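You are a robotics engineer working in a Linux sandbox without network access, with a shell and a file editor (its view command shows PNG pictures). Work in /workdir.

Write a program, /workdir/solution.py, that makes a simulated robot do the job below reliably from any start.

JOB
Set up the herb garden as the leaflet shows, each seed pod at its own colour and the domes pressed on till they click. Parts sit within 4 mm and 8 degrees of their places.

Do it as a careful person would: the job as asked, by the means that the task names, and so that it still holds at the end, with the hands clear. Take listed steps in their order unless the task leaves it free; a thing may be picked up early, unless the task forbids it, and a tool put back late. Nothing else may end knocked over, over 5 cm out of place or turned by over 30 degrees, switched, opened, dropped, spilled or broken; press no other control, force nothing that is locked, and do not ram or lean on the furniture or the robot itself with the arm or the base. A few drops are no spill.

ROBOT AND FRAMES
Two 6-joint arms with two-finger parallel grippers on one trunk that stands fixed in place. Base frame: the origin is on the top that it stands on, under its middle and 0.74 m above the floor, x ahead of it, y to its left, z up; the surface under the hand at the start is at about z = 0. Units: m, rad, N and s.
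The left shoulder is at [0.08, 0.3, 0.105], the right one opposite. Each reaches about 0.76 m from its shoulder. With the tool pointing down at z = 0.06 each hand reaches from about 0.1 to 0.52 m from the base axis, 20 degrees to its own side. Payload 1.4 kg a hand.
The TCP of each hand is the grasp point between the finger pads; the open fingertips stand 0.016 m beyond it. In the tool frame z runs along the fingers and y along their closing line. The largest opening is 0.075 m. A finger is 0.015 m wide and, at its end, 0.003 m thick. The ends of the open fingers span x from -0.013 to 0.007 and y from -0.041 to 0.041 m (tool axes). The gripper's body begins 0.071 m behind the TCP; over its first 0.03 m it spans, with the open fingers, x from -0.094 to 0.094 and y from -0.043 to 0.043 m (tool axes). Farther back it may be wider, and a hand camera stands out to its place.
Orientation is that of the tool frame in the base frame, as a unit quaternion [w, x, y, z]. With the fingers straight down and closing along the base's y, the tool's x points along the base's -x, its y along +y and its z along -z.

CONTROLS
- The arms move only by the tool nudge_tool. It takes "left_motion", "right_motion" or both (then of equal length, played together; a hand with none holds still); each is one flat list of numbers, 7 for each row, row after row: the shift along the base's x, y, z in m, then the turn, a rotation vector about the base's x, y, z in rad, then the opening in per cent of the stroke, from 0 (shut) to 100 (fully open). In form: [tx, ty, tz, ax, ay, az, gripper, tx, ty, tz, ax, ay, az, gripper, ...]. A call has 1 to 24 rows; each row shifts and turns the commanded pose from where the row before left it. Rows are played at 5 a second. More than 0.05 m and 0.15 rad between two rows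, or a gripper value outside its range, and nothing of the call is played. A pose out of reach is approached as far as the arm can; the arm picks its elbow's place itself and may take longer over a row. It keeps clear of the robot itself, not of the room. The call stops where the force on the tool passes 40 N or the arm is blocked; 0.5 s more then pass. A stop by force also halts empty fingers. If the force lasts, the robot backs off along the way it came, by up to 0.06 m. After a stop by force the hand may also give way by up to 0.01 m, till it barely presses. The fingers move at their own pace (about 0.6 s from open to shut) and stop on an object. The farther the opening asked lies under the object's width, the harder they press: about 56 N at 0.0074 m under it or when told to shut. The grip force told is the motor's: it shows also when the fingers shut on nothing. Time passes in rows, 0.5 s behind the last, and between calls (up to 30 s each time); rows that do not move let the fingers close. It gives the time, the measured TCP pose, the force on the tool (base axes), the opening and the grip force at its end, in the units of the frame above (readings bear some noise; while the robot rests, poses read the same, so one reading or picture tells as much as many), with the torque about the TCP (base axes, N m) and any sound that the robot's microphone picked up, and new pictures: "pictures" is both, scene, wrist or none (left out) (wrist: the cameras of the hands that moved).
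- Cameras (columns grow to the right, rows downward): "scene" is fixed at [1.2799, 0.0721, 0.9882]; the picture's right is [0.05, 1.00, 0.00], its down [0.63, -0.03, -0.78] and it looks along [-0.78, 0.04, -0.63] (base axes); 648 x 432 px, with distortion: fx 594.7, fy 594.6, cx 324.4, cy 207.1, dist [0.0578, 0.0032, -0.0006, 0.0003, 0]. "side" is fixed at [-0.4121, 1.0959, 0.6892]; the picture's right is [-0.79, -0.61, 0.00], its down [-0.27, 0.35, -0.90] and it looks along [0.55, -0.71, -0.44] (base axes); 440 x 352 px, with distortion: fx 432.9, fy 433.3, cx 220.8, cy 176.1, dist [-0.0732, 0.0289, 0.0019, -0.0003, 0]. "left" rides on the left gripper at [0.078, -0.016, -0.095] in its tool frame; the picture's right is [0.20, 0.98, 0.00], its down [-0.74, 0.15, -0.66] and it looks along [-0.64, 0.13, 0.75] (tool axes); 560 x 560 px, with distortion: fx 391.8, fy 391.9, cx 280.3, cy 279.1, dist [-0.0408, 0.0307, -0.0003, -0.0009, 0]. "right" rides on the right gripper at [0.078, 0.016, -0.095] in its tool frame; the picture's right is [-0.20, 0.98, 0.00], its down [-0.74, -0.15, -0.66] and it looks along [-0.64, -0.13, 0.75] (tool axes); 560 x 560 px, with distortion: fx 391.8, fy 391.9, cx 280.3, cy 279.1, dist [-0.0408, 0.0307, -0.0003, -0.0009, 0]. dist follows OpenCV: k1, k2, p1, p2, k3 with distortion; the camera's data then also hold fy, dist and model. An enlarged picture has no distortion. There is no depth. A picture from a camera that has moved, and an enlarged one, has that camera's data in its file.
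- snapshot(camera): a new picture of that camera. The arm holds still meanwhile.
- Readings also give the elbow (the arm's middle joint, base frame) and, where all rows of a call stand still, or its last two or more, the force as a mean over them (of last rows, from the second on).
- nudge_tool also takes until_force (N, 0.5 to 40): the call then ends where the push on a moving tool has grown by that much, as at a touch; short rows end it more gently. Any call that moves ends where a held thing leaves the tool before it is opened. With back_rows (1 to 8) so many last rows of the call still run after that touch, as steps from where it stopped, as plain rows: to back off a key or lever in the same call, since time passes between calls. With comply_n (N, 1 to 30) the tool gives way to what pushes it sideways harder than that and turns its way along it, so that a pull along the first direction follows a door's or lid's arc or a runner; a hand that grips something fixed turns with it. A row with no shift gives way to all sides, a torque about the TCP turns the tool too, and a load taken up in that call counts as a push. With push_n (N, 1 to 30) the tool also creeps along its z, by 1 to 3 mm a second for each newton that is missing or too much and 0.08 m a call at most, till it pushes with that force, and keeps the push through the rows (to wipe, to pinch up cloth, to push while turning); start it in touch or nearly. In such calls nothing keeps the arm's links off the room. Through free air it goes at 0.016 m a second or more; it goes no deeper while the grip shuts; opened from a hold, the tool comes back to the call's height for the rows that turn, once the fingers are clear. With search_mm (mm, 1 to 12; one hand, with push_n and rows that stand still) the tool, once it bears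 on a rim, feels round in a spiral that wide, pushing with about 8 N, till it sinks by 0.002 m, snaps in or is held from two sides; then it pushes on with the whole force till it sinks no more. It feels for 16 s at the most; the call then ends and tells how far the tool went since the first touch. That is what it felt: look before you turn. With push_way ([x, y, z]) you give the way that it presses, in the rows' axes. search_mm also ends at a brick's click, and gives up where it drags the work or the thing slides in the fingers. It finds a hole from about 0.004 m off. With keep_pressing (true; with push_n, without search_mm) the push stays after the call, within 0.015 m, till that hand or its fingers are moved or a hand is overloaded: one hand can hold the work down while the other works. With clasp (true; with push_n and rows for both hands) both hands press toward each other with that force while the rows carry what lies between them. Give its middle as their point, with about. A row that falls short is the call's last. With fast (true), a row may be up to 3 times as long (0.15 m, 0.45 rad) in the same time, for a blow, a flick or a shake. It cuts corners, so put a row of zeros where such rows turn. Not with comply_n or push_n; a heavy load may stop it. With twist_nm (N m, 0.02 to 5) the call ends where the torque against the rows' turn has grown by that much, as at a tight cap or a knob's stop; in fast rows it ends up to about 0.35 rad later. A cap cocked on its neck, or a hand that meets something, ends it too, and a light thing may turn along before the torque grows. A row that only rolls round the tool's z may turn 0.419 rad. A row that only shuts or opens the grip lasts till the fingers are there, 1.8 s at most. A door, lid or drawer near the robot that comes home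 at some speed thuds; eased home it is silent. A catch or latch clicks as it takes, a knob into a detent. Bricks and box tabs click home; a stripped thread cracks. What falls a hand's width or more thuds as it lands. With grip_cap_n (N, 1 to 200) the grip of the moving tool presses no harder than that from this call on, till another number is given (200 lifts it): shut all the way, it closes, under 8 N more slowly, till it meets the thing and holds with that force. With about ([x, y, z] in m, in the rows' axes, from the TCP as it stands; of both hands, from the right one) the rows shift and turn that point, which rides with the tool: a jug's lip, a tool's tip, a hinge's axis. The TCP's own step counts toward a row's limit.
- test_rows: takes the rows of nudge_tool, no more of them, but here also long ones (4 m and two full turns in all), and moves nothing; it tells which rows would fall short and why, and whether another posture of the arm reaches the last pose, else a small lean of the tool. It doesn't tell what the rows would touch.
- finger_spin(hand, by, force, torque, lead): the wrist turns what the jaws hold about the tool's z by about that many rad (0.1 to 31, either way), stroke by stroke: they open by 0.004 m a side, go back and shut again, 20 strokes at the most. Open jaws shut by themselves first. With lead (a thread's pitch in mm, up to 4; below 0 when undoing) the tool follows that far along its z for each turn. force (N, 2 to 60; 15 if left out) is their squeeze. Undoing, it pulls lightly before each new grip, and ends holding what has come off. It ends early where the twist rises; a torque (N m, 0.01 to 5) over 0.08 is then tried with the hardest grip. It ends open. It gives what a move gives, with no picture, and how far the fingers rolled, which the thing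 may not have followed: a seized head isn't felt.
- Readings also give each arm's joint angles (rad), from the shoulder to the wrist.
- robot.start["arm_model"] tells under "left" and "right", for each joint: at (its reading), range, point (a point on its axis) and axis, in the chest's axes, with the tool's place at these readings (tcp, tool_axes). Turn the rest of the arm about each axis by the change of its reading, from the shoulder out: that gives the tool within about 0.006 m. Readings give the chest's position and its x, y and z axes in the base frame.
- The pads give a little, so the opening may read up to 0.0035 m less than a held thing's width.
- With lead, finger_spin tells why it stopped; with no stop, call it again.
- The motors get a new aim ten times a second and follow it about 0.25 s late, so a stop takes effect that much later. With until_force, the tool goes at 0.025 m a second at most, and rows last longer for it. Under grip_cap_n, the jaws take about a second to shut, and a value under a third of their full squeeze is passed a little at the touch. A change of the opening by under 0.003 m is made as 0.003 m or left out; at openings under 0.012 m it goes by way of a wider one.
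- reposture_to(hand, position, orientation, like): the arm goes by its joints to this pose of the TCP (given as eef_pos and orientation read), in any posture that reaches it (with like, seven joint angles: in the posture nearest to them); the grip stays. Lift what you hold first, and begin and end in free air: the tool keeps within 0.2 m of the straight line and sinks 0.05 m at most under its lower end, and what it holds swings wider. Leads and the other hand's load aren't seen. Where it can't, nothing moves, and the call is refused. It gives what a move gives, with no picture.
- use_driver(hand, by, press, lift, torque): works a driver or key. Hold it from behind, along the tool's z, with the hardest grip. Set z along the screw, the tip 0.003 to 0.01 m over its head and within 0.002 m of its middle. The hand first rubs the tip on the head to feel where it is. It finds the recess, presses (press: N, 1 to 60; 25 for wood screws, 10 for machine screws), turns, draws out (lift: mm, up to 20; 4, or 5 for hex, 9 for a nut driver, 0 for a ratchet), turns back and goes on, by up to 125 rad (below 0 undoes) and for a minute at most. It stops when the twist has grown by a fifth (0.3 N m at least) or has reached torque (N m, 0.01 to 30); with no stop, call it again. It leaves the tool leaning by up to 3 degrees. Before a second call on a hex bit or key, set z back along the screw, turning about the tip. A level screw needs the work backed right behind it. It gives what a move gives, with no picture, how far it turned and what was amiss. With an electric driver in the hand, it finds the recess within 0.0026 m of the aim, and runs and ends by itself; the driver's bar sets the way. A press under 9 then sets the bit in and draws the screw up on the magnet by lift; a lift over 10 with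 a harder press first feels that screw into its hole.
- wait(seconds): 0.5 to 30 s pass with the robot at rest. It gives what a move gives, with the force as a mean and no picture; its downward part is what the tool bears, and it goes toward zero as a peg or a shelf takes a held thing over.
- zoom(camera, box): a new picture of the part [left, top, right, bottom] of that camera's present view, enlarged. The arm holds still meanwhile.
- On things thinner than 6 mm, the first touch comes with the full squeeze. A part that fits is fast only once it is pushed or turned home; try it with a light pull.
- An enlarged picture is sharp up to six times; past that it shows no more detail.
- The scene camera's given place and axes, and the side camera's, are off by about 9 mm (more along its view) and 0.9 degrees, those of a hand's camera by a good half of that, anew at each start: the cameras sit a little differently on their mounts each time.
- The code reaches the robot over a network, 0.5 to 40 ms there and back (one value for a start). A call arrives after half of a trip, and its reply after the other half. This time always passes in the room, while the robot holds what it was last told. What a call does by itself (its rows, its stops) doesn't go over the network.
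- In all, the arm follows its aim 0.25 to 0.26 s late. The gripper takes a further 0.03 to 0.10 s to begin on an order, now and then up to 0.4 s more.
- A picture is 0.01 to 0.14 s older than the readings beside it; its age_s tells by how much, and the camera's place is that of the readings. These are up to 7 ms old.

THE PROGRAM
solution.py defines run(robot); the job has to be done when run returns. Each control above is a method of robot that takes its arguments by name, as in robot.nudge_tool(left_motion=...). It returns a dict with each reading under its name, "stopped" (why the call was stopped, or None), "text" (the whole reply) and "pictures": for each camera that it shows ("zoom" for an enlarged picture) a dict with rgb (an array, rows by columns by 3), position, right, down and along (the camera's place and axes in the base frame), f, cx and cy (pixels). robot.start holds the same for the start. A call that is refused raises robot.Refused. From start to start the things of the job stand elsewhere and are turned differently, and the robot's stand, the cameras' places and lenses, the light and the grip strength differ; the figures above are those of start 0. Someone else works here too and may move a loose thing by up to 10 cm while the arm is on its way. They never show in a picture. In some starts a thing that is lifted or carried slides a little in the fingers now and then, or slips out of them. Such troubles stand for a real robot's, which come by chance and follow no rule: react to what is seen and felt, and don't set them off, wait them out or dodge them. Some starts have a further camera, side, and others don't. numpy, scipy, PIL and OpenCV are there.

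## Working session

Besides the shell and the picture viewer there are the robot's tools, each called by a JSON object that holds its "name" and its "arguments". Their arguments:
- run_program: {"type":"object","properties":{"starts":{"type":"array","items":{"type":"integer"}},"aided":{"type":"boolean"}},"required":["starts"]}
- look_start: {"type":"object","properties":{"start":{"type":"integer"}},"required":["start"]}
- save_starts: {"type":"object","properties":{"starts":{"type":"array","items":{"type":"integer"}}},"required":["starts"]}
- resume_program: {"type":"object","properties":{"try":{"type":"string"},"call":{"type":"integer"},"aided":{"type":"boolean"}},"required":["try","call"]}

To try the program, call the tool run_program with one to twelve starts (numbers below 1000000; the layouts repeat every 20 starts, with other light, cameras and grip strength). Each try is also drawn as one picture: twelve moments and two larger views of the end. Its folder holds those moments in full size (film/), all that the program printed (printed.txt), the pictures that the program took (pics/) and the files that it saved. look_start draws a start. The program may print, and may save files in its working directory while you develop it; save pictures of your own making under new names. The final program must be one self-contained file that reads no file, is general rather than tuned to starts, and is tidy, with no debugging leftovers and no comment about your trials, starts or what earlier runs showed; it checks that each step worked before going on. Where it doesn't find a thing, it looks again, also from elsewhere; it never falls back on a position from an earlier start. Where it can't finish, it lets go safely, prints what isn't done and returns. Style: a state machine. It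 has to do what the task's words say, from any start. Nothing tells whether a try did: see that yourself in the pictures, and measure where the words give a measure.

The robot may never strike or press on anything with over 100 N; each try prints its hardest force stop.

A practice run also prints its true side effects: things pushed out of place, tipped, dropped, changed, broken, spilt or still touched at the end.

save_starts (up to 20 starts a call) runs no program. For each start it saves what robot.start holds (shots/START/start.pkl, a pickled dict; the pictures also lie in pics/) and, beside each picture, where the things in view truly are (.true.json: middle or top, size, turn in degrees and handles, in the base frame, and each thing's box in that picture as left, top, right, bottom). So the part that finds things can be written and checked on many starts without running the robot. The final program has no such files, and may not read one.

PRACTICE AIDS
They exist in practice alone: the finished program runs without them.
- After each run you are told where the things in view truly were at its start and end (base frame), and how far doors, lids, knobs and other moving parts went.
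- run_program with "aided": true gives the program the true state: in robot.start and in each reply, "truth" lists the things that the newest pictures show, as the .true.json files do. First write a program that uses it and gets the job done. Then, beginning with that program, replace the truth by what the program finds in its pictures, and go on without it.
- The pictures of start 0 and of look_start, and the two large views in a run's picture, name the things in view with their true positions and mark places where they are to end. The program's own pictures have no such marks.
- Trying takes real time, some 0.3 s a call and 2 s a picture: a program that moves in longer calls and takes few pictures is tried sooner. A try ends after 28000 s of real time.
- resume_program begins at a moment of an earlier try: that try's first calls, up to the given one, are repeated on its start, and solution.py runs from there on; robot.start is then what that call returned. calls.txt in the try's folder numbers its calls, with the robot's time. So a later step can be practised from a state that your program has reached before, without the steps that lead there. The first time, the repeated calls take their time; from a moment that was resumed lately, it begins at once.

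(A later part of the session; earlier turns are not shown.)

```bash
cd /workdir; cat src/e_arm.py src/g_world.py
```

```text
# ----------------------------------------------------------------------------------------------
# The arms.

HAND_TRANSIENT = spread(0.7, 0.22)
FRICTION_LAG = np.array([0.3, 0.9, 0.5, 0.4, 0.42, 0.42]) * DEG
SOFTNESS = 1.1 * MM    # by which the command lies below the tool for each newton that it pushes with
FULL_WIDTH = 75 * MM
WIND_UP = 10 * MM


class Trouble(Exception):
    """Something has not gone as planned."""


class Slipped(Trouble):
    """The held part has left the fingers."""


class Blocked(Trouble):
    """The arm was stopped, or cannot get where it should go."""


class Unseen(Trouble):
    """A thing is not where it was."""


def camera_pose(picture):
    u, _, v = np.linalg.svd(np.column_stack([picture["right"], picture["down"], picture["along"]]))
    return pose(picture["position"], u @ v)


def camera_mount(side):
    return camera_pose({"position": (0.078, -0.016 * side, -0.095), "right": (0.2016 * side, 0.9795, 0),
                        "down": (-0.7393, 0.1522 * side, -0.6559), "along": (-0.6425, 0.1322 * side, 0.7548)})


class Arm:
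    """An arm's frames in the filter, and its motion in joint readings."""

    def __init__(self, name, belief, reply):
        self.name, self.side, self.belief = name, SIDES[name], belief

        def link(parent, value, sigma):
            return Frame(belief, parent, belief.add(value, sigma))

        self.foot = link(None, foot(self.side), spread((6, 6, 4), 0.7))
        offsets = belief.add(np.zeros(6), np.array([1, 1.5, 1.5, 2.5, 2.5, 2.5]) * DEG)
        self.chain = JointFrame(belief, self.foot, offsets, self.side, np.zeros(6))
        self.flange = link(self.chain, np.eye(4), spread(1.5, 0.5))
        self.hand = link(self.flange, np.eye(4), HAND_TRANSIENT)
        self.camera = link(self.hand, camera_mount(self.side), spread((3.2, 3.2, 5.5), 0.25))
        self.balance = np.ones(3)
        self.chain.joints = np.delete(reply[name + "_joint angles"], 2)
        self.read(reply)
        self.opening, self.held, self.least_width = FULL_WIDTH, None, 0.0
        self.command, self.way = self.joints, np.zeros(6)

    @property
    def joints(self):
        return self.chain.joints

    def read(self, reply):
        """Takes the readings over; the tool's position refines the coarsely rounded joint angles."""
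        q = np.delete(reply[self.name + "_joint angles"], 2)
        slopes = tool_slopes(self.side, q)
        miss = reply[self.name + "_eef_pos"] - (foot(self.side) @ forward(self.side, q)[0])[:3, 3]
        q = q + slopes.T @ np.linalg.solve(slopes @ slopes.T + 0.1 * np.eye(3), miss)
        moved = np.abs(q - self.joints).max()
        if moved > 0.15 * DEG:
            keep = 0.9 * np.exp(-moved / (25 * DEG))
            self.hand.link.value = exp(keep * log(self.hand.link.value))
            self.belief.loosen(self.hand.link, HAND_TRANSIENT * np.sqrt(1 - keep ** 2), keep)
        self.chain.joints = q
        self.width, self.force = reply[self.name + "_width"], np.array(reply[self.name + "_wrist_force"])

    def tool_at(self, q):
        """Where the tool truly is at these readings."""
        return self.foot.pose() @ forward(self.side, q + self.chain.link.value)[0] @ self.tool_error()

    def tool_error(self):
        return self.flange.link.value @ self.hand.link.value

    def joints_for(self, tool):
        """The readings at which the tool truly is at this pose, or None."""
        q = backward(self.side, inverse(self.foot.pose()) @ tool @ inverse(self.tool_error()))
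        return None if q is None else q - self.chain.link.value

    def placed_shapes(self, q, whole=True):
        """The solids of the hand at these readings and, if the whole arm is wanted, of its links and camera."""
        hand = self.tool_at(q)
        placed = [(hand, gripper_shape(self.width))]
        if whole:
            links, corners = Shape(), np.vstack([np.eye(3), -np.eye(3)])
            points = forward(self.side, q + self.chain.link.value)[1][:5] / MM
            for start, end in zip(points, points[1:]):
                links.solid(np.vstack([start + 62 * corners, end + 62 * corners]))
            rod = apply(inverse(self.foot.pose()) @ hand, np.array([(86, -18 * self.side, -104), (0, 0, -140)]) * MM) / MM
            links.solid(np.vstack([rod[0] + 25 * corners, rod[1] + 10 * corners]))
            placed.append((self.foot.pose(), links))
        return placed

    def balls(self, q, opening):
        """Centres and radii of balls that cover the hand and forearm at these readings, and the hand's gap to the upper arm."""
        centres, radii = hand_balls(self.side, round(opening, 3))
        centres = apply(self.tool_at(q), centres)
        shoulder, elbow, wrist = apply(self.foot.pose(), forward(self.side, q + self.chain.link.value)[1][1:4])
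        along = np.clip((centres - shoulder) @ (elbow - shoulder) / UPPER_ARM ** 2, -0.4, 1)
        gap = (np.linalg.norm(centres - shoulder - along[:, None] * (elbow - shoulder), axis=1) - radii).min() - 44 * MM
        links = [wrist + (elbow - wrist) * share for share in (0, 0.3, 0.6)]
        return np.vstack([centres, links]), np.r_[radii, [45 * MM] * 3], gap


@functools.lru_cache(maxsize=None)
def hand_balls(side, opening):
    half = opening / MM / 2
    finger = [(4, 1.7, 14.7, 2.2), (-5.5, 1.7, 12.5, 2.2), *((x, 2.7, 3, 3) for x in (4, -5, -14)),
              *((x, 4, -11, 4.5) for x in (3, -7, -16, -25)), *((x, 7, -27, 8) for x in (-1, -18, -35)),
              *((x, 11, -45, 12) for x in (-5, -27, -50))]
    balls = [(x, g * (half + y), z, r) for x, y, z, r in finger for g in (1, -1)]
    balls += [(x, g * (half + 20), -72, 22) for x in (-70, -38, -6) for g in (-1, -0.33, 0.33, 1)]
    balls += [(-44, 0, -120, 42), (-44, 0, -175, 45), (86, -18 * side, -104, 21), (45, -10 * side, -122, 14)]
    balls = np.array(balls) * MM
    return balls[:, :3], balls[:, 3]


class Rig:
    """The robot's controls: moves that allow for the joints' friction, and pictures."""

    def __init__(self, robot, belief):
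        self.robot, self.belief = robot, belief
        self.arms = [Arm(name, belief, robot.start) for name in SIDES]
        self.reply, self.clicks = robot.start, 0

    def other(self, arm):
        return self.arms[1 - self.arms.index(arm)]

    def call(self, control, **arguments):
        try:
            reply = getattr(self.robot, control)(**arguments)
        except self.robot.Refused as refusal:
            for arm in self.arms:
                arm.command = arm.joints
            raise Blocked from refusal
        self.clicks += any(sound in str(reply.get("heard")) for sound in ("snap", "click"))
        return reply

    def send(self, arm, commands, **options):
        """Sends joint commands as the rows of one call. Returns whether they were all played."""
        rows, before = [], forward(arm.side, arm.command)[0]
        for arm.command in commands:
            after = forward(arm.side, arm.command)[0]
            rows += [*(after - before)[:3, 3], *rotvec(after[:3, :3] @ before[:3, :3].T), 100 * arm.opening / FULL_WIDTH]
            before = after
        self.reply = self.call("nudge_tool", **{arm.name + "_motion": [float(v) for v in rows]}, **options)
        for each in self.arms:
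            each.read(self.reply)
        if self.reply["stopped"]:
            arm.command, arm.way = arm.joints, np.zeros(6)
        return not self.reply["stopped"]

    def play(self, arm, commands, **options):
        """Plays any number of joint commands and minds the held part. Returns False where an expected touch ends them."""
        commands = [q for a, b in zip([arm.command, *commands], commands) for q in joint_path(arm.side, a, b, 0.045, 0.135)]
        played = all(self.send(arm, commands[k:k + 24], **options) for k in range(0, len(commands), 24))
        if arm.held and not played:
            self.send(arm, [arm.command] * 4)
        if arm.held and arm.width < arm.least_width:
            raise Slipped
        if not played and not {"until_force", "push_n"} & set(options):
            raise Blocked
        return played

    def follow(self, arm, path, **options):
        """Leads the joint readings along a path; each command lies ahead by the friction's lag.

        Rows are relative, so in free air the next ones also make up for what is left of the way."""
        commands, before, run = [], arm.joints, np.zeros(6)
        for q in path:
            way = np.where(np.abs(q - before) > 0.02 * DEG, np.sign(q - before), arm.way)
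            run = np.where(way == arm.way, run, 0) + np.abs(q - before)
            arm.way, before = way, q
            commands.append(q + way * FRICTION_LAG)
        played = self.play(arm, commands + commands[-1:], **options)
        if "until_force" not in options:
            left = path[-1] - arm.joints
            arm.command = arm.command - left + np.clip(left, -DEG, DEG) * np.where(run > 0.3 * DEG, 0.2, 0.6)
        return played

    def sweep(self, arm, *stops):
        """Moves by the joints through some waypoints, easing in and out."""
        path = [arm.joints]
        for stop in stops:
            path += joint_path(arm.side, path[-1], stop, 0.0044, 0.015)
        count = len(path) // 5 + 2
        shares = (1 - np.cos(np.pi * np.arange(1, count + 1) / count)) / 2
        self.follow(arm, [path[round(share * (len(path) - 1))] for share in shares])

    def glide(self, arm, tool, step=8 * MM, **options):
        """Moves the tool along a straight line, as far as the arm reaches."""
        start = arm.hand.pose()
        travel, turn = (tool - start)[:3, 3], rotvec(tool[:3, :3] @ start[:3, :3].T)
        count = int(max(np.linalg.norm(travel) / step, np.linalg.norm(turn) / 0.06)) + 1
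        path = [arm.joints_for(pose(start[:3, 3] + travel * k / count, rot(unit(turn), np.linalg.norm(turn) * k / count) @ start[:3, :3]))
                for k in range(1, count + 1)]
        path = list(itertools.takewhile(lambda q: margin(q) > 0.015, path))
        if path:
            self.follow(arm, path, **options)

    def settle(self, arm, tool, onward, point, tolerance):
        """Brings a point that rides with the tool to its goal, with the joints wound up for going onward."""
        goal, ahead = (arm.joints_for(pose(onward * length) @ tool) for length in (0, WIND_UP))
        if min(margin(goal), margin(ahead)) < 0:
            raise Blocked
        back = goal - np.where(ahead > goal, 1, -1) * np.maximum(np.abs(ahead - goal), 0.45 * DEG)
        back = np.clip(back, JOINTS_LOW + 0.01, JOINTS_HIGH - 0.01)
        for _ in range(4):
            self.follow(arm, joint_path(arm.side, arm.joints, back, 0.008, 0.05) + [back, (back + goal) / 2, goal, goal])
            miss = apply(arm.hand.pose(), point) - apply(tool, point)
            if np.linalg.norm(np.cross(miss, onward)) < tolerance and abs(miss @ onward) < 2 * MM:
                break
            if np.linalg.norm(miss) > 4 * MM and np.linalg.norm(arm.force) > 16:
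                raise Blocked

    def withdraw(self, arm, tool):
        """Glides to a pose, and once more if the arm falls short of it."""
        for _ in range(2):
            if np.linalg.norm((tool - arm.hand.pose())[:3, 3]) > 5 * MM:
                self.glide(arm, tool)

    def lower(self, arm, tool):
        """Glides down to a pose or until something bears the tool; a stop that friction alone has made doesn't count."""
        for _ in range(3):
            self.glide(arm, tool, step=4 * MM, until_force=12)
            if not self.reply["stopped"] or arm.force[2] > 7:
                break

    def press(self, arm, force):
        """Pushes down with a force, which stays until it is eased."""
        self.play(arm, [arm.command] * 12, push_n=force, push_way=[0.0, 0.0, -1.0])
        arm.command = arm.joints
        self.belief.loosen(arm.hand.link, HAND_TRANSIENT)

    def ease(self, arm):
        """Takes the downward push off the soft joints."""
        for _ in range(3):
            sunk = backward(arm.side, raised(forward(arm.side, arm.joints)[0], -SOFTNESS * arm.force[2]))
            if arm.force[2] < 4 or sunk is None:
                break
            arm.command = sunk
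            self.play(arm, [(sunk + arm.joints) / 2, arm.joints, arm.joints])
        arm.command, arm.way = arm.joints, np.zeros(6)

    def open_to(self, arm, opening, force=None):
        """Moves the fingers. That shakes the joints free of their friction, so the commands first give up their lead."""
        if arm.way.any():
            arm.way = np.zeros(6)
            self.play(arm, [arm.joints])
        arm.opening = float(np.clip(opening, 0, FULL_WIDTH))
        options = {"grip_cap_n": force} if force else {}
        self.play(arm, [arm.command] * (5 if force else 2), **options)

    def view(self, arm, keep=False):
        """A new picture from a hand's camera. A kept view stays valid after the arm moves."""
        picture, camera = self.call("snapshot", camera=arm.name)["pictures"][arm.name], arm.camera
        if keep:
            chain = JointFrame(self.belief, arm.foot, arm.chain.link, arm.side, arm.joints)
            hand = Frame(self.belief, Frame(self.belief, chain, arm.flange.link), self.belief.add(np.eye(4), HAND_TRANSIENT))
            camera = Frame(self.belief, hand, arm.camera.link)
        solids = Solids([placed for each in self.arms for placed in each.placed_shapes(each.joints, each is not arm)])
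        return View(picture, camera, arm.balance, solids)


def joint_path(side, start, goal, step, turn):
    """Even steps of the joints, none of which shifts or turns the tool by much more than is given."""
    tools = [forward(side, start + (goal - start) * k / 6)[0] for k in range(7)]
    size = max(max(np.linalg.norm((b - a)[:3, 3]) / step, np.linalg.norm(rotvec(b[:3, :3] @ a[:3, :3].T)) / turn)
               for a, b in zip(tools, tools[1:]))
    count = int(6 * size) + 1
    return [start + (goal - start) * k / count for k in range(1, count + 1)]


# ----------------------------------------------------------------------------------------------
# Finding the things and keeping them in sight.

SURVEY_FLOOR = 0.16
WORK_AREA = np.array([0.12, -0.42, -2 * MM]), np.array([0.53, 0.7, 20 * MM])
# Where the left hand's camera looks, as x, y and roll; the right one mirrors it.
OUTLOOKS = ((0.33, 0.5, 60), (0.36, 0.3, 0), (0.28, 0.11, -90), (0.38, 0, -30), (0.24, -0.02, -30), (0.24, -0.17, -30))
WATCH_ROLL, WATCH_SLANT = 60 * DEG, 40 * DEG
LONGEST_SLIDES = np.array([7, 7, 10]) * MM    # of the fingers on a part that they still hold, along its axes


class World:
    def __init__(self, robot):
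        self.belief = Filter()
        self.rig = Rig(robot, self.belief)
        self.everything = [Thing(kind, spec.shape, Frame(self.belief, None, self.belief.add(np.eye(4), np.zeros(6))))
                           for kind, spec in KINDS.items() for _ in range(spec.count)]
        self.tank = next(thing for thing in self.everything if thing.kind == "tank")
        self.label_votes = np.zeros((len(POT_HOLES), len(POD_COLOURS)))
        self.mirages = []    # kinds and places of what seemed a thing and was none
        self.bounds = ()     # two corners of where things have been seen on the table

    @property
    def things(self):
        """The things whose places are known."""
        lost = [thing.frame for thing in self.everything if not thing.found]
        return [thing for thing in self.everything if not any(thing.frame.hangs_on(frame) for frame in lost)]

    def on_tank(self, thing):
        return thing.frame.hangs_on(self.tank.frame)

    def lose(self, thing):
        thing.frame.hang_on(None)
        thing.found = False

    def taken(self):
        return Solids([(thing.frame.pose(), thing.shape) for thing in self.things])

    def note_bounds(self):
        points = [point for thing in self.things if thing.frame.parent is None for point in thing.points()]
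        if points:
            self.bounds = np.min([*self.bounds, *points], axis=0), np.max([*self.bounds, *points], axis=0)

    def room(self, arm, without=None, floor=20 * MM, alone=True):
        """The room that an arm has; alone, that is, once the other one is parked."""
        other = self.rig.other(arm)
        moving = [arm.hand] + ([without.frame] if without else [])
        things = [thing for thing in self.things if not any(thing.frame.hangs_on(frame) for frame in moving)]
        return Room(arm, things, other.placed_shapes(parking(other) if alone else other.joints), self.bounds or WORK_AREA, floor)

    def travel(self, arm, goal, **options):
        """Goes along a route; where a leg falls short, it makes up for that before the next one."""
        if margin(goal) < 0:
            raise Blocked
        legs = self.room(arm, alone=False, **options).route(goal)
        for leg in legs:
            self.rig.sweep(arm, *leg)
            if leg is not legs[-1] and np.linalg.norm((arm.hand.pose() - arm.tool_at(leg[-1]))[:3, 3]) > 8 * MM:
                self.rig.sweep(arm, leg[-1])

    def rise(self, arm, height):
        self.rig.sweep(arm, *self.room(arm).climb(arm.joints, height))

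    def park(self, arm, **options):
        if not parked(arm):
            self.travel(arm, parking(arm), **options)

    def watch(self, arm, point):
        """Points an arm's camera at a place from the side, for as long as the other arm works there."""
        q = self.room(arm, floor=0.1, alone=False).lookout(point, 0.25, WATCH_ROLL * arm.side, WATCH_SLANT)
        if q is not None:
            self.travel(arm, q)
            for each in self.rig.arms:
                self.belief.loosen(each.chain.link, np.full(6, 0.3 * DEG))

    def fit(self, view, things=None):
        things = self.things if things is None else things
        return Fit(self.belief, view, things, [thing for thing in self.things if thing not in things])

    def hold_on(self, thing):
        """The point of a thing that lies between the pads, or None if it is in no hand."""
        held = any(thing.frame.parent is arm.hand for arm in self.rig.arms)
        return apply(inverse(thing.frame.link.value), PAD) if held else None

    def loosen(self, thing, sigma):
        hold = self.hold_on(thing)
        self.belief.loosen(thing.frame.link, sigma, pivot=np.zeros(3) if hold is None else hold)

    def observe(self, view, *wanted):
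        """Fits all things to a view. Wanted ones that fit poorly are also sought somewhat farther off."""
        before, holds = self.belief.state(), {thing: self.hold_on(thing) for thing in wanted}
        fit = self.fit(view)
        for thing, scale in itertools.product(wanted, (1, 2.2)):
            spec, held = KINDS[thing.kind], holds[thing] is not None
            if fit.share(thing) and fit.support(thing) < spec.convincing:
                first = self.belief.state()
                self.belief.restore(before)
                self.loosen(thing, scale * spec.doubt(held, thing.frame.parent is None))
                loosened, second = self.belief.state(), self.fit(view)
                likely = not held or np.linalg.norm((self.hold_on(thing) - holds[thing]) / LONGEST_SLIDES) < 1
                if likely and second.support(thing) > max(fit.support(thing) + 0.08, 0.9 * spec.convincing):
                    fit, before = second, loosened
                else:
                    self.belief.restore(first)
        for thing, sight in fit.seen.items():
            if thing.kind == "deck":
                self.read_labels(sight)
        return fit

    def read_labels(self, sight):
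        layers = DIRECTIONS + np.array([COLOUR_NAMES.index(colour) for colour in POD_COLOURS])
        for spot, pixel in zip(sight.spots_shown, sight.pixels[len(sight.shown):]):
            if sight.thing.shape.colours[spot] == "label":
                hole = np.abs(np.array(POT_HOLES)[:, 1] * MM - sight.thing.shape.spots[spot, 1]).argmin()
                self.label_votes[hole] += sight.view.evidence(layers, pixel, 1.0)

    def label_colours(self):
        """The colours of the deck's labels, hole by hole."""
        votes = self.label_votes / np.maximum(self.label_votes.sum(1, keepdims=True), 1)
        return [POD_COLOURS[k] for k in linear_sum_assignment(-votes)[1]]

    def calibrate(self, arm):
        """Finds from the fingers in its picture how the hand's camera sits and what colour cast it has."""
        view = self.rig.view(arm)
        Fit(self.belief, view, [Thing("gripper", gripper_shape(arm.width), arm.hand)])
        grey = np.median(view.rgb[2::4, 2::4][view.covered], axis=0) + 1
        arm.balance = GRIPPER_GREY * grey.mean() / grey

    @contextlib.contextmanager
    def glance(self, arm, point, distance, roll, floor=SURVEY_FLOOR):
        """Points the hand's camera at a place and gives a list with the view, which is empty if it can't get there."""
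        q, views = self.room(arm, floor=floor).lookout(point, distance, roll), []
        if q is not None:
            self.park(self.rig.other(arm), floor=floor)
            self.travel(arm, q, floor=floor)
            views.append(self.rig.view(arm, keep=True))
        try:
            yield views
        finally:
            for view in views:
                self.belief.remove(view.camera.parent.link)

    def outlooks(self):
        return [(arm, np.array([x, y * arm.side, 0.03]), 0.36, roll * arm.side * DEG)
                for arm in self.rig.arms for x, y, roll in OUTLOOKS if y * arm.side > WORK_AREA[0][1]]

    def survey(self):
        """Looks the table over from above with both hands and finds what things these views show."""
        for arm in self.rig.arms:
            self.rise(arm, 0.22)
            self.rig.sweep(arm, parking(arm))
            self.calibrate(arm)
        with contextlib.ExitStack() as glances:
            views = [view for outlook in self.outlooks() for view in glances.enter_context(self.glance(*outlook))]
            for kind in KINDS:
                self.discover(kind, views)

    def search(self, enough, near, hints, fallen):
        """Looks for the missing things, first around a place and then everywhere, until enough are found.

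        hints are rows of a thing, a frame and a pose in it where that thing may well be.
        Things of the fallen kinds are also sought lying down."""
        tops = [thing.points()[:, 2].max() for thing in self.everything if self.on_tank(thing) and not self.tank.found]
        floor = max([SURVEY_FLOOR] + tops)
        arms = sorted(self.rig.arms, key=lambda arm: np.linalg.norm(arm.foot.pose()[:3, 3] - near) + 0.2 * bool(arm.held))
        outlooks = [(arm, near, 0.3, RANDOM.choice((-60, 0, 60)) * DEG) for arm in (arms[0], *arms)]
        outlooks += sorted(self.outlooks(), key=lambda outlook: np.linalg.norm(outlook[1] - near))
        for outlook in outlooks:
            with self.glance(*outlook, floor) as views:
                for view in views:
                    self.review(view)
                    self.follow_up(hints, view)
                new = [thing for kind in KINDS for thing in self.discover(kind, views)]
                new += [thing for kind in fallen for thing in self.discover(kind, views, fallen=True)]
            for thing in new:
                self.confirm(thing, (outlook[0], self.rig.other(outlook[0])), floor)
            if views and enough():
                return
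        self.mirages.clear()

    def follow_up(self, hints, view):
        for thing, parent, local in hints:
            middle = apply((parent.pose() if parent else np.eye(4)) @ local, thing.shape.extent()[0])
            if not thing.found and self.free_for(thing, middle):
                self.adopt(thing, parent, local, view, [view])

    def inspect(self, thing, arms, floor=0.1):
        """How well a look from a new side, by the first arm that gets one, bears a thing out; None if there is none."""
        for arm in arms:
            distance, roll = 0.16 + 1.5 * thing.shape.extent()[1], RANDOM.choice((-60, 60)) * DEG
            with self.glance(arm, thing.middle(), distance, roll, floor) as views:
                for fit in [self.observe(view, thing) for view in views]:
                    if fit.share(thing) > 0.2:
                        return fit.support(thing)
        return None

    def confirm(self, thing, arms, floor):
        """Forgets a thing that one view has shown if a view from elsewhere does not bear it out."""
        middle, support = thing.middle(), self.inspect(thing, arms, floor)
        if support is not None and support < 0.8 * KINDS[thing.kind].convincing:
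            self.mirages.append((thing.kind, middle))
            self.lose(thing)
            thing.frame.put(None, np.eye(4), np.zeros(6))

    def free_for(self, thing, middle):
        """Whether no other thing of its kind is known to be at this place."""
        return all(np.linalg.norm(other.middle() - middle) > 20 * MM for other in self.things if other.kind == thing.kind)

    def review(self, view):
        """Gives up the loose things that a view should show plainly and does not."""
        fit = self.observe(view)
        for thing in fit.missed:
            if thing.frame.parent is None and fit.share(thing) > 0.5:
                self.lose(thing)

    def discover(self, kind, views, fallen=False):
        """Scans views for the missing things of a kind. Takes up and returns those that all the views bear out."""
        spec, taken = KINDS[kind], self.taken()
        missing = [thing for thing in self.everything if thing.kind == kind and not thing.found]
        candidates, new, tries = [], [], 6 + 2 * len(missing)
        for view, (rest, low, high) in itertools.product(views, self.haunts(kind, fallen) if missing else ()):
            scan = Scan(spec.shape, view, rest, spec.headings if abs(rest[2, 2]) > 0.99 else 2 * np.pi)
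            candidates += [(score, inverse(view.camera.pose()) @ place, view, rest, (low[2] + high[2]) / 2)
                           for score, place in scan.best(low, high, taken, 2 + len(missing))]
        for _, seen, view, *resting in sorted(candidates, key=lambda item: -item[0]):
            middle = apply(view.camera.pose() @ seen, spec.shape.extent()[0])
            refuted = any(other == kind and np.linalg.norm(place - middle) < 12 * MM for other, place in self.mirages)
            if len(new) < len(missing) and tries and not refuted and self.taken().distance(middle[None])[0] > 4 * MM:
                tries -= 1
                if self.adopt(missing[len(new)], view.camera, seen, view, views, resting):
                    new.append(missing[len(new)])
        return new

    def haunts(self, kind, fallen):
        """Rows of an attitude in which a kind of thing may rest and two corners of where it may do so."""
        spec, (low, high) = KINDS[kind], np.array(WORK_AREA)
        if spec.large:
            low[2] = high[2] = 0 if kind == "tank" else 12 * MM
        if not fallen:
            return [(np.eye(4), low, high)]
        rows = [(rest, low, high) for rest in spec.rests()]
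        for deck in self.things:
            if deck.kind == "deck" and self.on_tank(deck) and not spec.large:
                corners = deck.points().min(0), deck.points().max(0)
                corners[0][2], corners[1][2] = deck.frame.pose()[2, 3] + np.array([2, 12]) * MM
                rows += [(rest, *corners) for rest in (np.eye(4), *spec.rests())]
        return rows

    def adopt(self, thing, parent, local, first, views, resting=None):
        """Takes a thing up at a pose in some frame, if a first view and then the others bear that out.

        resting is its attitude and the height of what it rests on."""
        belief, spec, frame, before = self.belief, KINDS[thing.kind], thing.frame, self.belief.state()
        frame.put(parent, local, spread(7 if resting else 3, (3, 3, 4 if spec.headings else 0.1)))
        frame.hang_on(None)
        if resting:
            rest, height = resting
            place = frame.pose() @ inverse(rest)
            level = pose((*place[:2, 3], height), rot(Z, heading(place))) @ rest
            tilt = 0.4 if rest[2, 2] > 0.99 else 3
            frame.pin(None, level, spread((99, 99, 0.5 if thing is self.tank else 7), (tilt, tilt, 99)), rest)
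        thing.found, evidence = True, []
        for view in sorted(views, key=lambda view: view is not first):
            fit = self.fit(view, [thing])
            if view is first and fit.support(thing) < spec.convincing:
                break
            evidence.append(fit.share(thing) * np.array([1, fit.support(thing), fit.tint(thing)]))
        share, support, tint = sum(evidence, np.zeros(3))
        thing.found = share > 0.35 and support > 0.7 * spec.convincing * share and tint > 0.2 * share
        if not thing.found:
            belief.restore(before)
        return thing.found
```

```bash
cd /workdir; cat src/b_shapes.py src/f_plan.py
```

```text
# ----------------------------------------------------------------------------------------------
# Shapes, in millimetres: x runs from front to back, y along the garden, z up from the underside.

POD_COLOURS = ("green", "purple", "yellow", "pink")
POT_HOLES = [(-16, y) for y in (96, 32, -32, -96)]
GAUGE_HOLE, CRADLE, SOCKET = (31, -85), (28.5, 64.2), (71.6, 0)
LABEL_X = -46.6
TRAY_DEPTH = 12 * MM


class Shape:
    """The edges that pictures show of a thing, spots of known colour, and convex solids."""

    def __init__(self, clear=False):
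        self.clear = clear
        self.edges = np.zeros((0, 15))    # centre, tangent, both faces' normals, rounding, two weights
        self.flanks = np.zeros((0, 8))    # axis x, y, radius, z, normal r, z, side, weight
        self.spots = np.zeros((0, 6))     # point, normal
        self.colours = []
        self.solids = []                  # each a list of planes

    def edge(self, points, tangents, a, b, rounding, weight, crease):
        """weight counts where the edge is an outline, crease times as much where both faces show."""
        count = len(points)
        tangents, a, b = (np.broadcast_to(v, (count, 3)) for v in (tangents, a, b))
        centres = points - rounding * (a + b) / (1 + a[0] @ b[0])
        extras = np.tile([rounding * MM, weight, weight * crease], (count, 1))
        self.edges = np.vstack([self.edges, np.hstack([centres * MM, tangents, a, b, extras])])

    def line(self, p, q, count, a=Z, b=None, rounding=0.0, weight=1.0, crease=1.0):
        p, q = np.array(p, float), np.array(q, float)
        points = p + (q - p) * (np.arange(count)[:, None] + 0.5) / count
        self.edge(points, unit(q - p), unit(a), unit(a if b is None else b), rounding, weight, crease)

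    def frame(self, corners, counts, normal=Z, weight=1.0):
        for p, q, count in zip(corners, corners[1:] + corners[:1], counts * 2):
            self.line(p, q, count, normal, weight=weight)

    def rectangle(self, at, half, z, counts, weight=1.0):
        signs = ((1, 1), (-1, 1), (-1, -1), (1, -1))
        self.frame([(at[0] + i * half[0], at[1] + j * half[1], z) for i, j in signs], counts, Z, weight)

    def ring(self, radius, z, count, at=(0, 0), a=(0, 1), b=None, weight=1.0, crease=1.0):
        """a and b are the faces' normals as (outward, upward)."""
        angles = np.arange(count) * 2 * np.pi / count
        out = np.column_stack([np.cos(angles), np.sin(angles), np.zeros(count)])
        a, b = (out * n[0] + Z * n[1] for n in (unit(a), unit(a if b is None else b)))
        self.edge(out * radius + [*at, z], np.cross(Z, out), a, b, 0.0, weight, crease)

    def spot(self, colour, points, normal=Z):
        points = np.array(points, float)
        self.spots = np.vstack([self.spots, np.hstack([points * MM, np.broadcast_to(normal, points.shape)])])
        self.colours += [colour] * len(points)

    def band(self, colour, radius, z, at=(0, 0), on_top=False):
        out = np.array([rot(Z, k * np.pi / 3) @ X for k in range(6)])
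        self.spot(colour, out * radius + [*at, z], Z if on_top else out)

    def solid(self, points):
        planes = ConvexHull(np.array(points, float) * MM).equations
        self.solids.append(np.unique(planes.round(7), axis=0))

    def block(self, low, high):
        self.solid(list(itertools.product(*zip(low, high))))

    def cone(self, r0, z0, r1, z1, at=(0, 0)):
        self.solid([rot(Z, k * np.pi / 6) @ X * r + [*at, z] for k in range(12) for r, z in ((r0, z0), (r1, z1))])

    def box(self, low, high, counts, rounding=0.0, corner=None, crease=0.5, foot=True, hollow=False):
        """A box with its edges; corner is the rounding of the upright ones."""
        ends, corner = np.array([low, high], float), rounding if corner is None else corner
        if not hollow:
            self.block(*(ends + 0.3 * np.array([[1], [-1]]) * [max(rounding, corner), max(rounding, corner), rounding]))
        for i, u, v in itertools.product(range(3), (0, 1), (0, 1)):
            j, k = (i + 1) % 3, (i + 2) % 3
            p, inset = np.zeros(3), rounding if i == 2 else corner
            p[i], p[j], p[k] = ends[0, i] + inset, ends[u, j], ends[v, k]
            q = p.copy()
            q[i] = ends[1, i] - inset
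            if counts[i] and (i == 2 or foot or p[2] > low[2]):
                self.line(p, q, counts[i], np.eye(3)[j] * (2 * u - 1), np.eye(3)[k] * (2 * v - 1),
                          corner if i == 2 else rounding, crease=crease)

    def lathe(self, profile, count, at=(0, 0)):
        """A round thing from rows of radius, height and the weight of the ring there."""
        profile = np.array(profile, float)
        steps = np.diff(profile[:, :2], axis=0)
        normals = unit(steps[:, ::-1] * [1, -1])
        for (r, z, weight), a, b in zip(profile[1:-1], normals, normals[1:]):
            if weight:
                self.ring(r, z, count, at, a, b, weight)
        for start, step, normal in zip(profile, steps, normals):
            samples = round(np.linalg.norm(step) / 5) if normal[0] > 0.2 else 0
            for k, side in itertools.product(range(samples), (1, -1)):
                place = np.r_[at, start[:2] + step * (k + 0.5) / samples] * MM
                self.flanks = np.vstack([self.flanks, [*place, *normal, side, 1.0]])

    def outline(self, eye):
        """Points, tangents and weights of the edges as seen from an eye, or from each of many."""
        eye = eye[..., None, :]
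        centre, tangent, a, b = (self.edges[:, k:k + 3] for k in (0, 3, 6, 9))
        sight, between = unit(eye - centre), unit(a + b)
        sees_a, sees_b = (sight * a).sum(-1) > 0.03, (sight * b).sum(-1) > 0.03
        grazing = unit(np.cross(tangent, sight))
        grazing *= np.sign((grazing * between).sum(-1, keepdims=True))
        points = centre + self.edges[:, 12:13] * np.where((sees_a & sees_b)[..., None], between, grazing)
        weights = np.where(sees_a & sees_b, self.edges[:, 14], (sees_a | sees_b) * self.edges[:, 13])
        x, y, r, z, out, up, side, weight = self.flanks.T
        dx, dy = eye[..., 0] - x, eye[..., 1] - y
        cosine = (r - up * (eye[..., 2] - z) / out) / np.maximum(np.hypot(dx, dy), 1e-9)
        angle = np.arctan2(dy, dx) + side * np.arccos(np.clip(cosine, -1, 1))
        c, s, zero = np.cos(angle), np.sin(angle), 0 * angle
        return (np.concatenate([points, np.stack([x + r * c, y + r * s, z + zero], -1)], -2),
                np.concatenate([tangent + 0 * points, np.stack([-up * c, -up * s, out + zero], -1)], -2),
                np.concatenate([weights, weight * (np.abs(cosine) < 1)], -1))

    def facing(self, eye):
        return (unit(eye[..., None, :] - self.spots[:, :3]) * self.spots[:, 3:]).sum(-1) > 0.3

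    def thinned(self, count):
        """The same shape with about so many of its edge points."""
        every = max(1, round((len(self.edges) + len(self.flanks)) / count))
        result = copy.copy(self)
        result.edges, result.flanks = self.edges[::every], self.flanks[::1 if every < 3 else 3]
        return result

    def points(self):
        return self.outline(X + Y)[0]

    def extent(self):
        """The middle of the shape and the radius that holds it."""
        points = self.points()
        middle = (points.min(0) + points.max(0)) / 2
        return middle, np.linalg.norm(points - middle, axis=1).max()


def tank_shape():
    s = Shape()
    w, length, rim = 57.5, 133.2, 76
    s.box((-w, -length, 0), (w, length, rim), (14, 30, 8), corner=7, crease=0, hollow=True)
    for g in (1, -1):
        s.block((g * w, -length + 3, 0), (g * (w - 3), length - 3, rim))
        s.block((-w + 3, g * length, 0), (w - 3, g * (length - 3), rim))
        s.line((g * (w - 2.9), 8 - length, rim), (g * (w - 2.9), length - 8, rim), 20, Z, -g * X, crease=0)
        s.line((8 - w, g * (length - 2.9), rim), (w - 8, g * (length - 2.9), rim), 10, Z, -g * Y, crease=0)
        s.spot("white", [(g * w, y, z) for y in (-110, 110) for z in (20, 58)], g * X)
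        s.spot("white", [(x, g * length, z) for x in (-35, 35) for z in (20, 58)], g * Y)
        s.spot("white", [(g * (w - 3), y, 60) for y in (-110, 110)], -g * X)
        s.spot("not white", [(g * (w + 22), y, 0) for y in (-110, -60, 60, 110)], unit(g * X + 0.4 * Z))
        s.spot("not white", [(x, g * (length + 22), 0) for x in (-35, 35)], unit(g * Y + 0.4 * Z))
    low, high = (SOCKET[0] - 14.1, -20.2, 0), (SOCKET[0] + 14.1, 20.2, 105)
    s.box(low, high, (6, 8, 14), 1, 3, crease=0.2)
    s.rectangle(SOCKET, (8.7, 13.7), 105, (5, 7))
    s.spot("white", [(high[0], 0, z) for z in (30, 60, 90)], X)
    s.spot("white", [(low[0], y, 92) for y in (-10, 10)], -X)
    s.frame([(-w, 54.8, 27.5), (-w, -54.8, 27.5), (-w, -54.8, 50.9), (-w, 54.8, 50.9)], (14, 4), -X)
    s.spot("black", [(-w, y, 44) for y in (-48, -17, 17, 48)], -X)
    s.rectangle(CRADLE, (19, 25), 15, (6, 8), 0.4)
    return s


def deck_shape():
    s = Shape()
    s.box((-53, -128.5, 0), (53, 128.5, 5), (12, 26, 0), corner=2)
    for x, y in POT_HOLES:
        s.ring(17.7, 5, 20, (x, y))
        s.rectangle((LABEL_X, y), (4.8, 18.2), 5, (2, 6))
        s.spot("label", [(LABEL_X, y + d, 5) for d in (-10, 0, 10)])
        s.spot("slate", [(44, y, 5), (10, y + 16, 5)])
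    s.ring(8.1, 5, 12, GAUGE_HOLE)
    s.box((18.1, -21.6, 5), (27.9, 21.6, 28), (1, 6, 4), 2, crease=0.3, foot=False)
    return s


def lamp_shape():
    s = Shape()
    s.box((-13.1, -18.2, 0), (13.1, 18.2, 34), (6, 8, 6), 0.5, 3, crease=0.3)
    s.box((-64, -14.2, 0), (-13, 14.2, 16.5), (10, 0, 0), 2.7, crease=0.2)
    s.box((-111.9, -118, 0), (-63.6, 118, 18.2), (8, 32, 2), 4.5, 3, crease=0)
    for side, k in itertools.product((1, -1), range(8)):
        s.rectangle((-87.65, 1 + side * (32.1 + 8 * k)), (12.65, 1), 18.2, (2, 1), 0.5)
    s.spot("white", [(x, y, 18.2) for x in (-105, -70) for y in (-108, -65, -20, 20, 65, 108)])
    s.spot("white", [(-55, 0, 16.5), (-40, 0, 16.5), (-25, 0, 16.5), (0, 10, 34), (0, -10, 34)])
    s.spot("not white", [(x, y, 0) for x in (-140, -38) for y in (-100, -50, 50, 100)])
    return s


def pump_shape():
    s = Shape()
    s.box((-15, -20, 0), (15, 20, 27.5), (7, 9, 6), 1)
    s.lathe([(0, 27.5, 0), (5.9, 27.5, 1), (5.9, 54, 1), (0, 54, 0)], 12)
    s.cone(5.9, 27.5, 5.9, 54)
    s.band("blue", 5.9, 44)
    s.band("blue", 2.5, 54, on_top=True)
    s.spot("black", [(x, y, 27.5) for x in (-10, 10) for y in (-15, 15)])
    for g in (1, -1):
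        s.spot("black", [(g * 15, y, 6) for y in (-14, 14)], g * X)
        s.spot("black", [(x, g * 20, 12) for x in (-9, 9)], g * Y)
    return s


def gauge_shape():
    s = Shape()
    s.lathe([(0, 0, 0), (7.8, 0, 1), (7.8, 50.2, 0), (12.4, 50.2, 1), (12.4, 65.9, 0), (10.2, 69, 1), (0, 69, 0)], 20)
    s.cone(7.8, 0, 7.8, 50.2)
    s.cone(12.4, 50.2, 12.4, 67)
    for z in (55, 61):
        s.band("blue", 12.4, z)
    s.band("blue", 7, 69, on_top=True)
    return s


def pot_shape():
    s = Shape()
    s.lathe([(0, 0, 0), (11.7, 0, 1), (17.2, 42.5, 0), (23.8, 42.5, 1), (23.8, 44, 0.5), (21, 44, 0.4),
             (21, 57.1, 0.6), (20.1, 58, 0), (15, 58, 0.5), (12.9, 56, 0.7), (12.9, 50, 0)], 28)
    s.cone(11.7, 0, 17.2, 42.5)
    s.cone(23.8, 42.2, 23.8, 44)
    s.cone(21, 44, 21, 56)
    s.band("black", 18, 58, on_top=True)
    for z in (47, 51, 55):
        s.band("black", 21, z)
    return s


def pod_shape(colour):
    s = Shape()
    s.lathe([(0, 0, 0), (8.5, 0, 1), (12.6, 45.5, 1), (12.6, 64, 1), (0, 64, 0)], 22)
    s.ring(4.5, 64, 10)
    s.cone(8.5, 0, 12.6, 45.5)
    s.cone(12.6, 45.5, 12.6, 64)
    for z in (56.5, 60.5):
        s.band(colour, 12.6, z)
    s.band(colour, 8.5, 64, on_top=True)
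    return s


def dome_shape():
    s = Shape(clear=True)
    s.lathe([(0, 0, 0), (24, 0, 1), (24, 26.9, 0), (20.8, 37, 0), (12.3, 41, 0), (0, 42, 0)], 32)
    s.ring(20.9, 1.6, 32, a=(0, 1), b=(-1, 0))
    s.cone(24, 0, 24, 27)
    s.cone(24, 27, 17, 41)
    return s


def post_shape():
    s = Shape()
    s.box((-7, -12, 0), (7, 12, 145), (6, 10, 14), 1, crease=0.8)
    return s


def gripper_shape(width):
    """The fingers as their own camera sees them, and the solids of the hand, in tool axes."""
    s = Shape()
    for g in (1, -1):
        def at(x, y, z):
            return np.array([x, g * (width / MM / 2 + y), z])
        tip, tip_out, knee = at(5.95, 0, 16.9), at(5.95, 3.25, 16.9), at(-7.4, 0, 14.3)
        far, near, bend, root = at(-72, 3.3, -60), at(7.2, 2.3, -40), at(6.85, 7.5, -11.4), at(7, 22.9, -48.9)
        s.line(knee, far, 24, -g * Y, (-0.8, 0, 0.6))
        s.line(tip, near, 16, -g * Y, (1, 0, 0.1), crease=0.3)
        s.line(tip_out, bend, 10, (1, 0, 0.1))
        s.line(bend, root, 20, (1, 0, 0.1))
        s.line(tip, tip_out, 3, (1, 0, 0.1), weight=2)
        s.line(tip + (knee - tip) * 0.4, knee, 5, -g * Y, (-0.6, 0, 0.8))
        s.solid([tip, tip_out, knee, knee + g * 3 * Y, bend, at(7, 0, -11), at(-30, 1, -11), at(-30, 7.5, -11)])
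        s.solid([bend, at(7, 0, -11), at(-30, 1, -11), at(-30, 7.5, -11), far, root, at(7, 2, -60), at(-72, 30, -60)])
    s.block((-90, -width / MM / 2 - 40, -90), (14, width / MM / 2 + 40, -50))
    s.block((-85, -40, -260), (-5, 40, -90))
    return s


@dataclass
class Grip:
    point: tuple                                  # of the part: between the pads, level with the fingertips
    width: float
    azimuths: tuple = tuple(range(0, 360, 15))    # in the part's frame, toward which the fingers may tilt


@dataclass
class Kind:
    """What there is to know about a kind of part, in millimetres, degrees and newtons."""
    shape: Shape
    convincing: float         # the share of its outline that a good fit bears out, at the least
    grips: tuple = ()
    squeeze: float = 0.0
    depth: float = 0.0        # how far it sinks into its seat
    hover: float = 0.0        # how high over its seat it arrives
    push: float = 0.0
    top: tuple = ()           # where a fingertip may press it home
    snug: float = 0.0         # from this height over its seat only the fingertip takes it home
    tumbles: tuple = ()       # rotation vectors of the attitudes in which it may lie after a fall
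    headings: float = 0.0     # the turn after which it looks the same again; 0 for a round thing
    reversible: bool = False
    hides_seat: bool = False  # from the camera of the hand that holds it
    clicks: bool = False
    count: int = 1
    large: bool = False
    flat: bool = False        # whether it waits on a flat top rather than in a hole

    def turnable(self, turn):
        """Whether it fits its seat just as well when turned by this much."""
        return not self.headings or turn == 0 or (self.reversible and abs(np.sin(turn)) < 0.01)

    def doubt(self, held, on_table):
        """How far it may have slid or been shifted and still be followed."""
        if self.large:
            return spread((5, 5, 3 if held else 1), (0.3, 0.3, 3) if on_table else 3)
        return spread((2, 2, 3.5) if held else (4, 4, 1.5), np.array([1, 1, bool(self.headings) or 0.02]) * (7 if held else 5))

    def rests(self):
        """Its poses when it has tumbled, with its middle over the origin of a level top."""
        turned = [exp(np.r_[0, 0, 0, tumble] * DEG) @ pose(-self.shape.extent()[0]) for tumble in self.tumbles]
        return [raised(turn, -apply(turn, self.shape.points())[:, 2].min()) for turn in turned]


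KINDS = {
    **{colour + " pod": Kind(pod_shape(colour), 0.55, (Grip((0, 0, 56), 25.2),), squeeze=7, depth=48, hover=65, push=4,
                             top=(0, 0, 64), tumbles=((0, 85, 0),)) for colour in POD_COLOURS},
    "gauge": Kind(gauge_shape(), 0.5, (Grip((0, 0, 55), 24.8),), squeeze=10, depth=50.2, hover=68, push=6,
                  top=(0, 0, 69), tumbles=((0, 85, 0),)),
    "pump": Kind(pump_shape(), 0.5, (Grip((0, 0, 36), 11.8),), squeeze=20, depth=8.5, hover=85, push=8,
                 top=(0, 0, 54), tumbles=((0, 90, 0), (90, 0, 0)), headings=np.pi, flat=True),
    "pot": Kind(pot_shape(), 0.42, (Grip((0, 0, 48.5), 42),), squeeze=7, depth=42.5, hover=60, push=4,
                top=(-18, 0, 58), tumbles=((0, 74, 0), (0, 180, 0)), count=4),
    "tank": Kind(tank_shape(), 0.5, headings=2 * np.pi, large=True, flat=True),
    "deck": Kind(deck_shape(), 0.5, (Grip((23, 0, 9.5), 9.8, (90, 270)),), squeeze=40, depth=9, hover=48, push=8,
                 top=(5, 0, 5), headings=2 * np.pi, large=True, flat=True),
    "lamp": Kind(lamp_shape(), 0.5, (Grip((-45, 0, 3.5), 28.8, (0, 180)),), squeeze=40, depth=29, hover=48, push=6,
                 top=(0, 0, 34), snug=14, headings=2 * np.pi, hides_seat=True, large=True, flat=True),
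    "dome": Kind(dome_shape(), 0.7, (Grip((0, 0, 9), 48),), squeeze=7, depth=12, hover=40, push=4,
                 top=(0, 0, 42), tumbles=((0, 180, 0), (0, 90, 0)), snug=7.5, clicks=True, count=4, flat=True),
    "post": Kind(post_shape(), 0.5, tuple(Grip((0, 0, height), width, azimuths) for height in (58, 77)
                                          for width, azimuths in ((24, (0, 180)), (14, (90, 270)))),
                 squeeze=25, depth=40, hover=58, push=10, top=(0, 0, 145), tumbles=((0, 90, 0), (90, 0, 0)),
                 headings=np.pi, reversible=True),
}


# ----------------------------------------------------------------------------------------------
# Where the arms may go.

PAD = np.array([-1.5, 0, 12]) * MM    # the middle of the pads, in tool axes
FINGERTIP = np.array([5.95, 0, 16.9]) * MM
STANDOFF = 40 * MM
LIFT = 22 * MM
PLAY = 14 * MM       # by which the fingers open wider than a part


class Room:
    """The space that is free for one arm: clear of the things, the table, the other arm and what may stand around."""

    def __init__(self, arm, things, other_shapes, bounds, floor):
        self.arm, self.bounds, self.floor = arm, bounds, floor
        self.solids = Solids([(thing.frame.pose(), thing.shape) for thing in things])
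        self.other = Solids(other_shapes)
        self.load = np.zeros((0, 3))
        if arm.held:
            self.load = apply(inverse(arm.hand.pose()) @ arm.held.frame.pose(), arm.held.shape.points())

    def clearance(self, q, opening, loaded=False):
        centres, radii, own_gap = self.arm.balls(q, opening)
        if loaded:
            centres = np.vstack([centres, apply(self.arm.tool_at(q), self.load)])
            radii = np.r_[radii, np.zeros(len(self.load))]
        # The leaflet leans behind the parts, other things may lie beside them, and a mast stands between the arms.
        (x, y, z), (low, high) = centres.T, self.bounds
        behind = high[0] + 0.05 + 0.35 * z - x
        beside = np.maximum(np.minimum(y - low[1], high[1] - y) + 0.11, z - 0.1)
        gaps = [self.solids.distance(centres), self.other.distance(centres) - 15 * MM, z - self.floor, behind, beside, np.hypot(x, y) - 0.06]
        return min((np.min(gaps, axis=0) - radii).min(), 2 * own_gap)

    def climb(self, q, height):
        """Waypoints that lift the tool to a height: straight up while the arm reaches, then tilting and drawing in."""
        tool, path, effort = self.arm.tool_at(q), [q], 0
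        out = unit((tool - self.arm.foot.pose())[:3, 3] * [1, 1, 0])
        lifts = list(np.arange(height - tool[2, 3], 0, -20 * MM))
        while lifts and effort < 30:
            place = tool[:3, 3] + Z * lifts[-1] - out * effort * 3 * MM
            lifted = self.arm.joints_for(pose(place, rot(np.cross(out, Z), effort * 1.5 * DEG) @ tool[:3, :3]))
            if margin(lifted) > 0.05:
                path.append(lifted)
                lifts.pop()
            else:
                effort += 1
        return path

    def route(self, goal):
        """The legs of a way up, across and down to a goal, at the height that is clearest for its length."""
        arm, options = self.arm, []
        opening = max(arm.opening, arm.width)
        for height in (0, 0.12, 0.15, 0.175, 0.2, 0.23, 0.26, 0.3, 0.34):
            up, down = self.climb(arm.joints, height), self.climb(goal, height)[::-1]
            stops = up + down
            gaps = np.array([self.clearance(q, opening, True) for a, b in zip(stops, stops[1:])
                             for q in joint_path(arm.side, a, b, 0.012, 0.07)])
            cost = (np.maximum(1 - gaps / (30 * MM), 0) ** 3 + 0.003).sum()
            options.append((cost, height, [leg for leg in (up[1:], down[:1], down[1:]) if leg]))
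        return min(options)[2]

    def lookout(self, point, distance, roll, slant=0.0):
        """Joints from which the hand's camera has a point in the free half of its picture, or None."""
        arm, options = self.arm, []
        toward = point - arm.foot.pose()[:3, 3]
        grid = itertools.product((-20, 0, 20), range(0, 51, 5), range(-90, 91, 30), (0.7, 0.85, 1, 1.2, 1.4, 1.7))
        for turn, tilt, spin, scale in grid:
            rotation = pointing(np.arctan2(toward[1], toward[0]) + turn * DEG, tilt * DEG) @ rot(Z, spin * DEG)
            tool = pose(rotation=rotation)
            tool[:3, 3] = point - apply(tool @ arm.camera.link.value, unit((0, -0.33, 1)) * distance * scale)
            q = arm.joints_for(tool)
            if margin(q) > 0.08 and np.linalg.norm((tool - arm.foot.pose())[:2, 3]) > 0.14:
                cost = abs(turn) / 80 + abs(tilt - slant / DEG) / 25 + abs(spin - roll / DEG) / 60 + 2 * abs(np.log(scale))
                options.append((cost, len(options), q))
        return next((q for *_, q in sorted(options) if self.clearance(q, FULL_WIDTH, True) > 20 * MM), None)

    def effort(self, tool, opening, rise):
        """How awkward it is to work at a pose, to back off from it and to rise from it; inf where it can't be done."""
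        joints = [self.arm.joints_for(place) for place in (tool, raised(tool, rise + 10 * MM), backed(tool, STANDOFF))]
        slack = min(margin(q) for q in joints)
        if slack < 0.06:
            return np.inf
        gap = min(self.clearance(q, opening) for q in joints)
        if gap < 1 * MM:
            return np.inf
        return 0.06 / min(slack, 0.4) + 6 * MM / min(gap, 12 * MM) + 0.25 * abs(joints[0][5]) + 0.5 * abs(joints[0][4] - np.pi / 2)


def backed(tool, distance):
    return tool @ pose(-distance * Z)


def parking(arm):
    out = 35 * DEG * arm.side
    return backward(arm.side, pose(rot(Z, out) @ (0.24, 0, 0.25), pointing(out, 25 * DEG)))


def parked(arm):
    return np.abs(arm.joints - parking(arm)).max() < 5 * DEG


@dataclass
class Plan:
    cost: float
    arm: Arm
    grip: Grip
    tool: np.ndarray    # the tool in the part's frame
    goal: np.ndarray    # where the part is to go
    hover: float


def plan_transfer(rooms, spec, start, goal, hover, steepest, whim=0.0):
    """The easiest way for one of the arms to take a part at its start and bring it to its goal, or None.

    whim blurs the costs, so that a second attempt need not repeat the first."""
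    best, itself = None, Solids([(np.eye(4), spec.shape)])
    for tilt, grip, room in itertools.product(np.arange(0, steepest + DEG, 5 * DEG), spec.grips, rooms):
        base, opening = tilt / (20 * DEG), grip.width * MM + PLAY
        if best and best.cost < base + 1.5:
            break
        middle = np.array(grip.point) * MM + Z * ((FINGERTIP - PAD) @ (np.sin(tilt), 0, np.cos(tilt)))
        tools = [pose(middle, pointing(azimuth * DEG, tilt)) @ pose(-PAD) for azimuth in grip.azimuths]
        centres, radii = hand_balls(room.arm.side, opening)
        takes = [room.effort(start @ tool, opening, LIFT) if (itself.distance(apply(tool, centres)) > radii).all() else np.inf
                 for tool in tools]
        if min(takes) == np.inf:
            continue
        puts = [room.effort(goal @ tool, opening, hover) for tool in tools]
        takes, puts = (costs + whim * RANDOM.random(len(tools)) for costs in (takes, puts))
        for i, j in itertools.product(range(len(tools)), repeat=2):
            turn = (grip.azimuths[j] - grip.azimuths[i]) * DEG
            cost = base + takes[i] + puts[j]
            if cost < (best.cost if best else np.inf) and spec.turnable(turn):
                best = Plan(cost, room.arm, grip, tools[i], goal @ pose(rotation=rot(Z, turn)), hover)
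    return best


def plan_press(rooms, point):
    """The arm and the tool's rotation, as upright as may be, for pressing a point with the shut fingertips."""
    options = []
    for room, tilt, azimuth in itertools.product(rooms, np.arange(-10, 61, 5) * DEG, np.arange(-90, 91, 15) * DEG):
        rotation = pointing(azimuth, tilt)
        cost = room.effort(pose(point + 10 * MM * Z, rotation) @ pose(-FINGERTIP), 0.0, 15 * MM)
        options.append((cost + abs(tilt + 5 * DEG) / (10 * DEG), len(options), room.arm, rotation))
    return min(options)[2:]


def plan_staging(rooms, spec, start, goal, spots, steepest):
    """The first leg of a way by one of some flat spots, where the part is set down turned and taken anew, or None."""
    best, middle = None, apply(start, np.array(spec.grips[0].point) * MM)
    lowest = apply(start, spec.shape.points())[:, 2].min()
    for spot, turn in itertools.product(spots, np.arange(-180, 180, 30) * DEG):
        stage = pose(spot) @ pose(rotation=rot(Z, turn)) @ pose(-np.r_[middle[:2], lowest]) @ start
        if rooms[0].solids.distance(apply(stage, spec.shape.points())).min() < 8 * MM:
            continue
        second = plan_transfer(rooms, spec, stage, goal, spec.hover * MM, steepest)
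        first = second and plan_transfer(rooms, spec, start, stage, LIFT, steepest)
        cost = first.cost + second.cost + abs(turn) * (1 if spec.large else 0.2) if first else np.inf
        if cost < (best[0] if best else np.inf):
            best = cost, first
```

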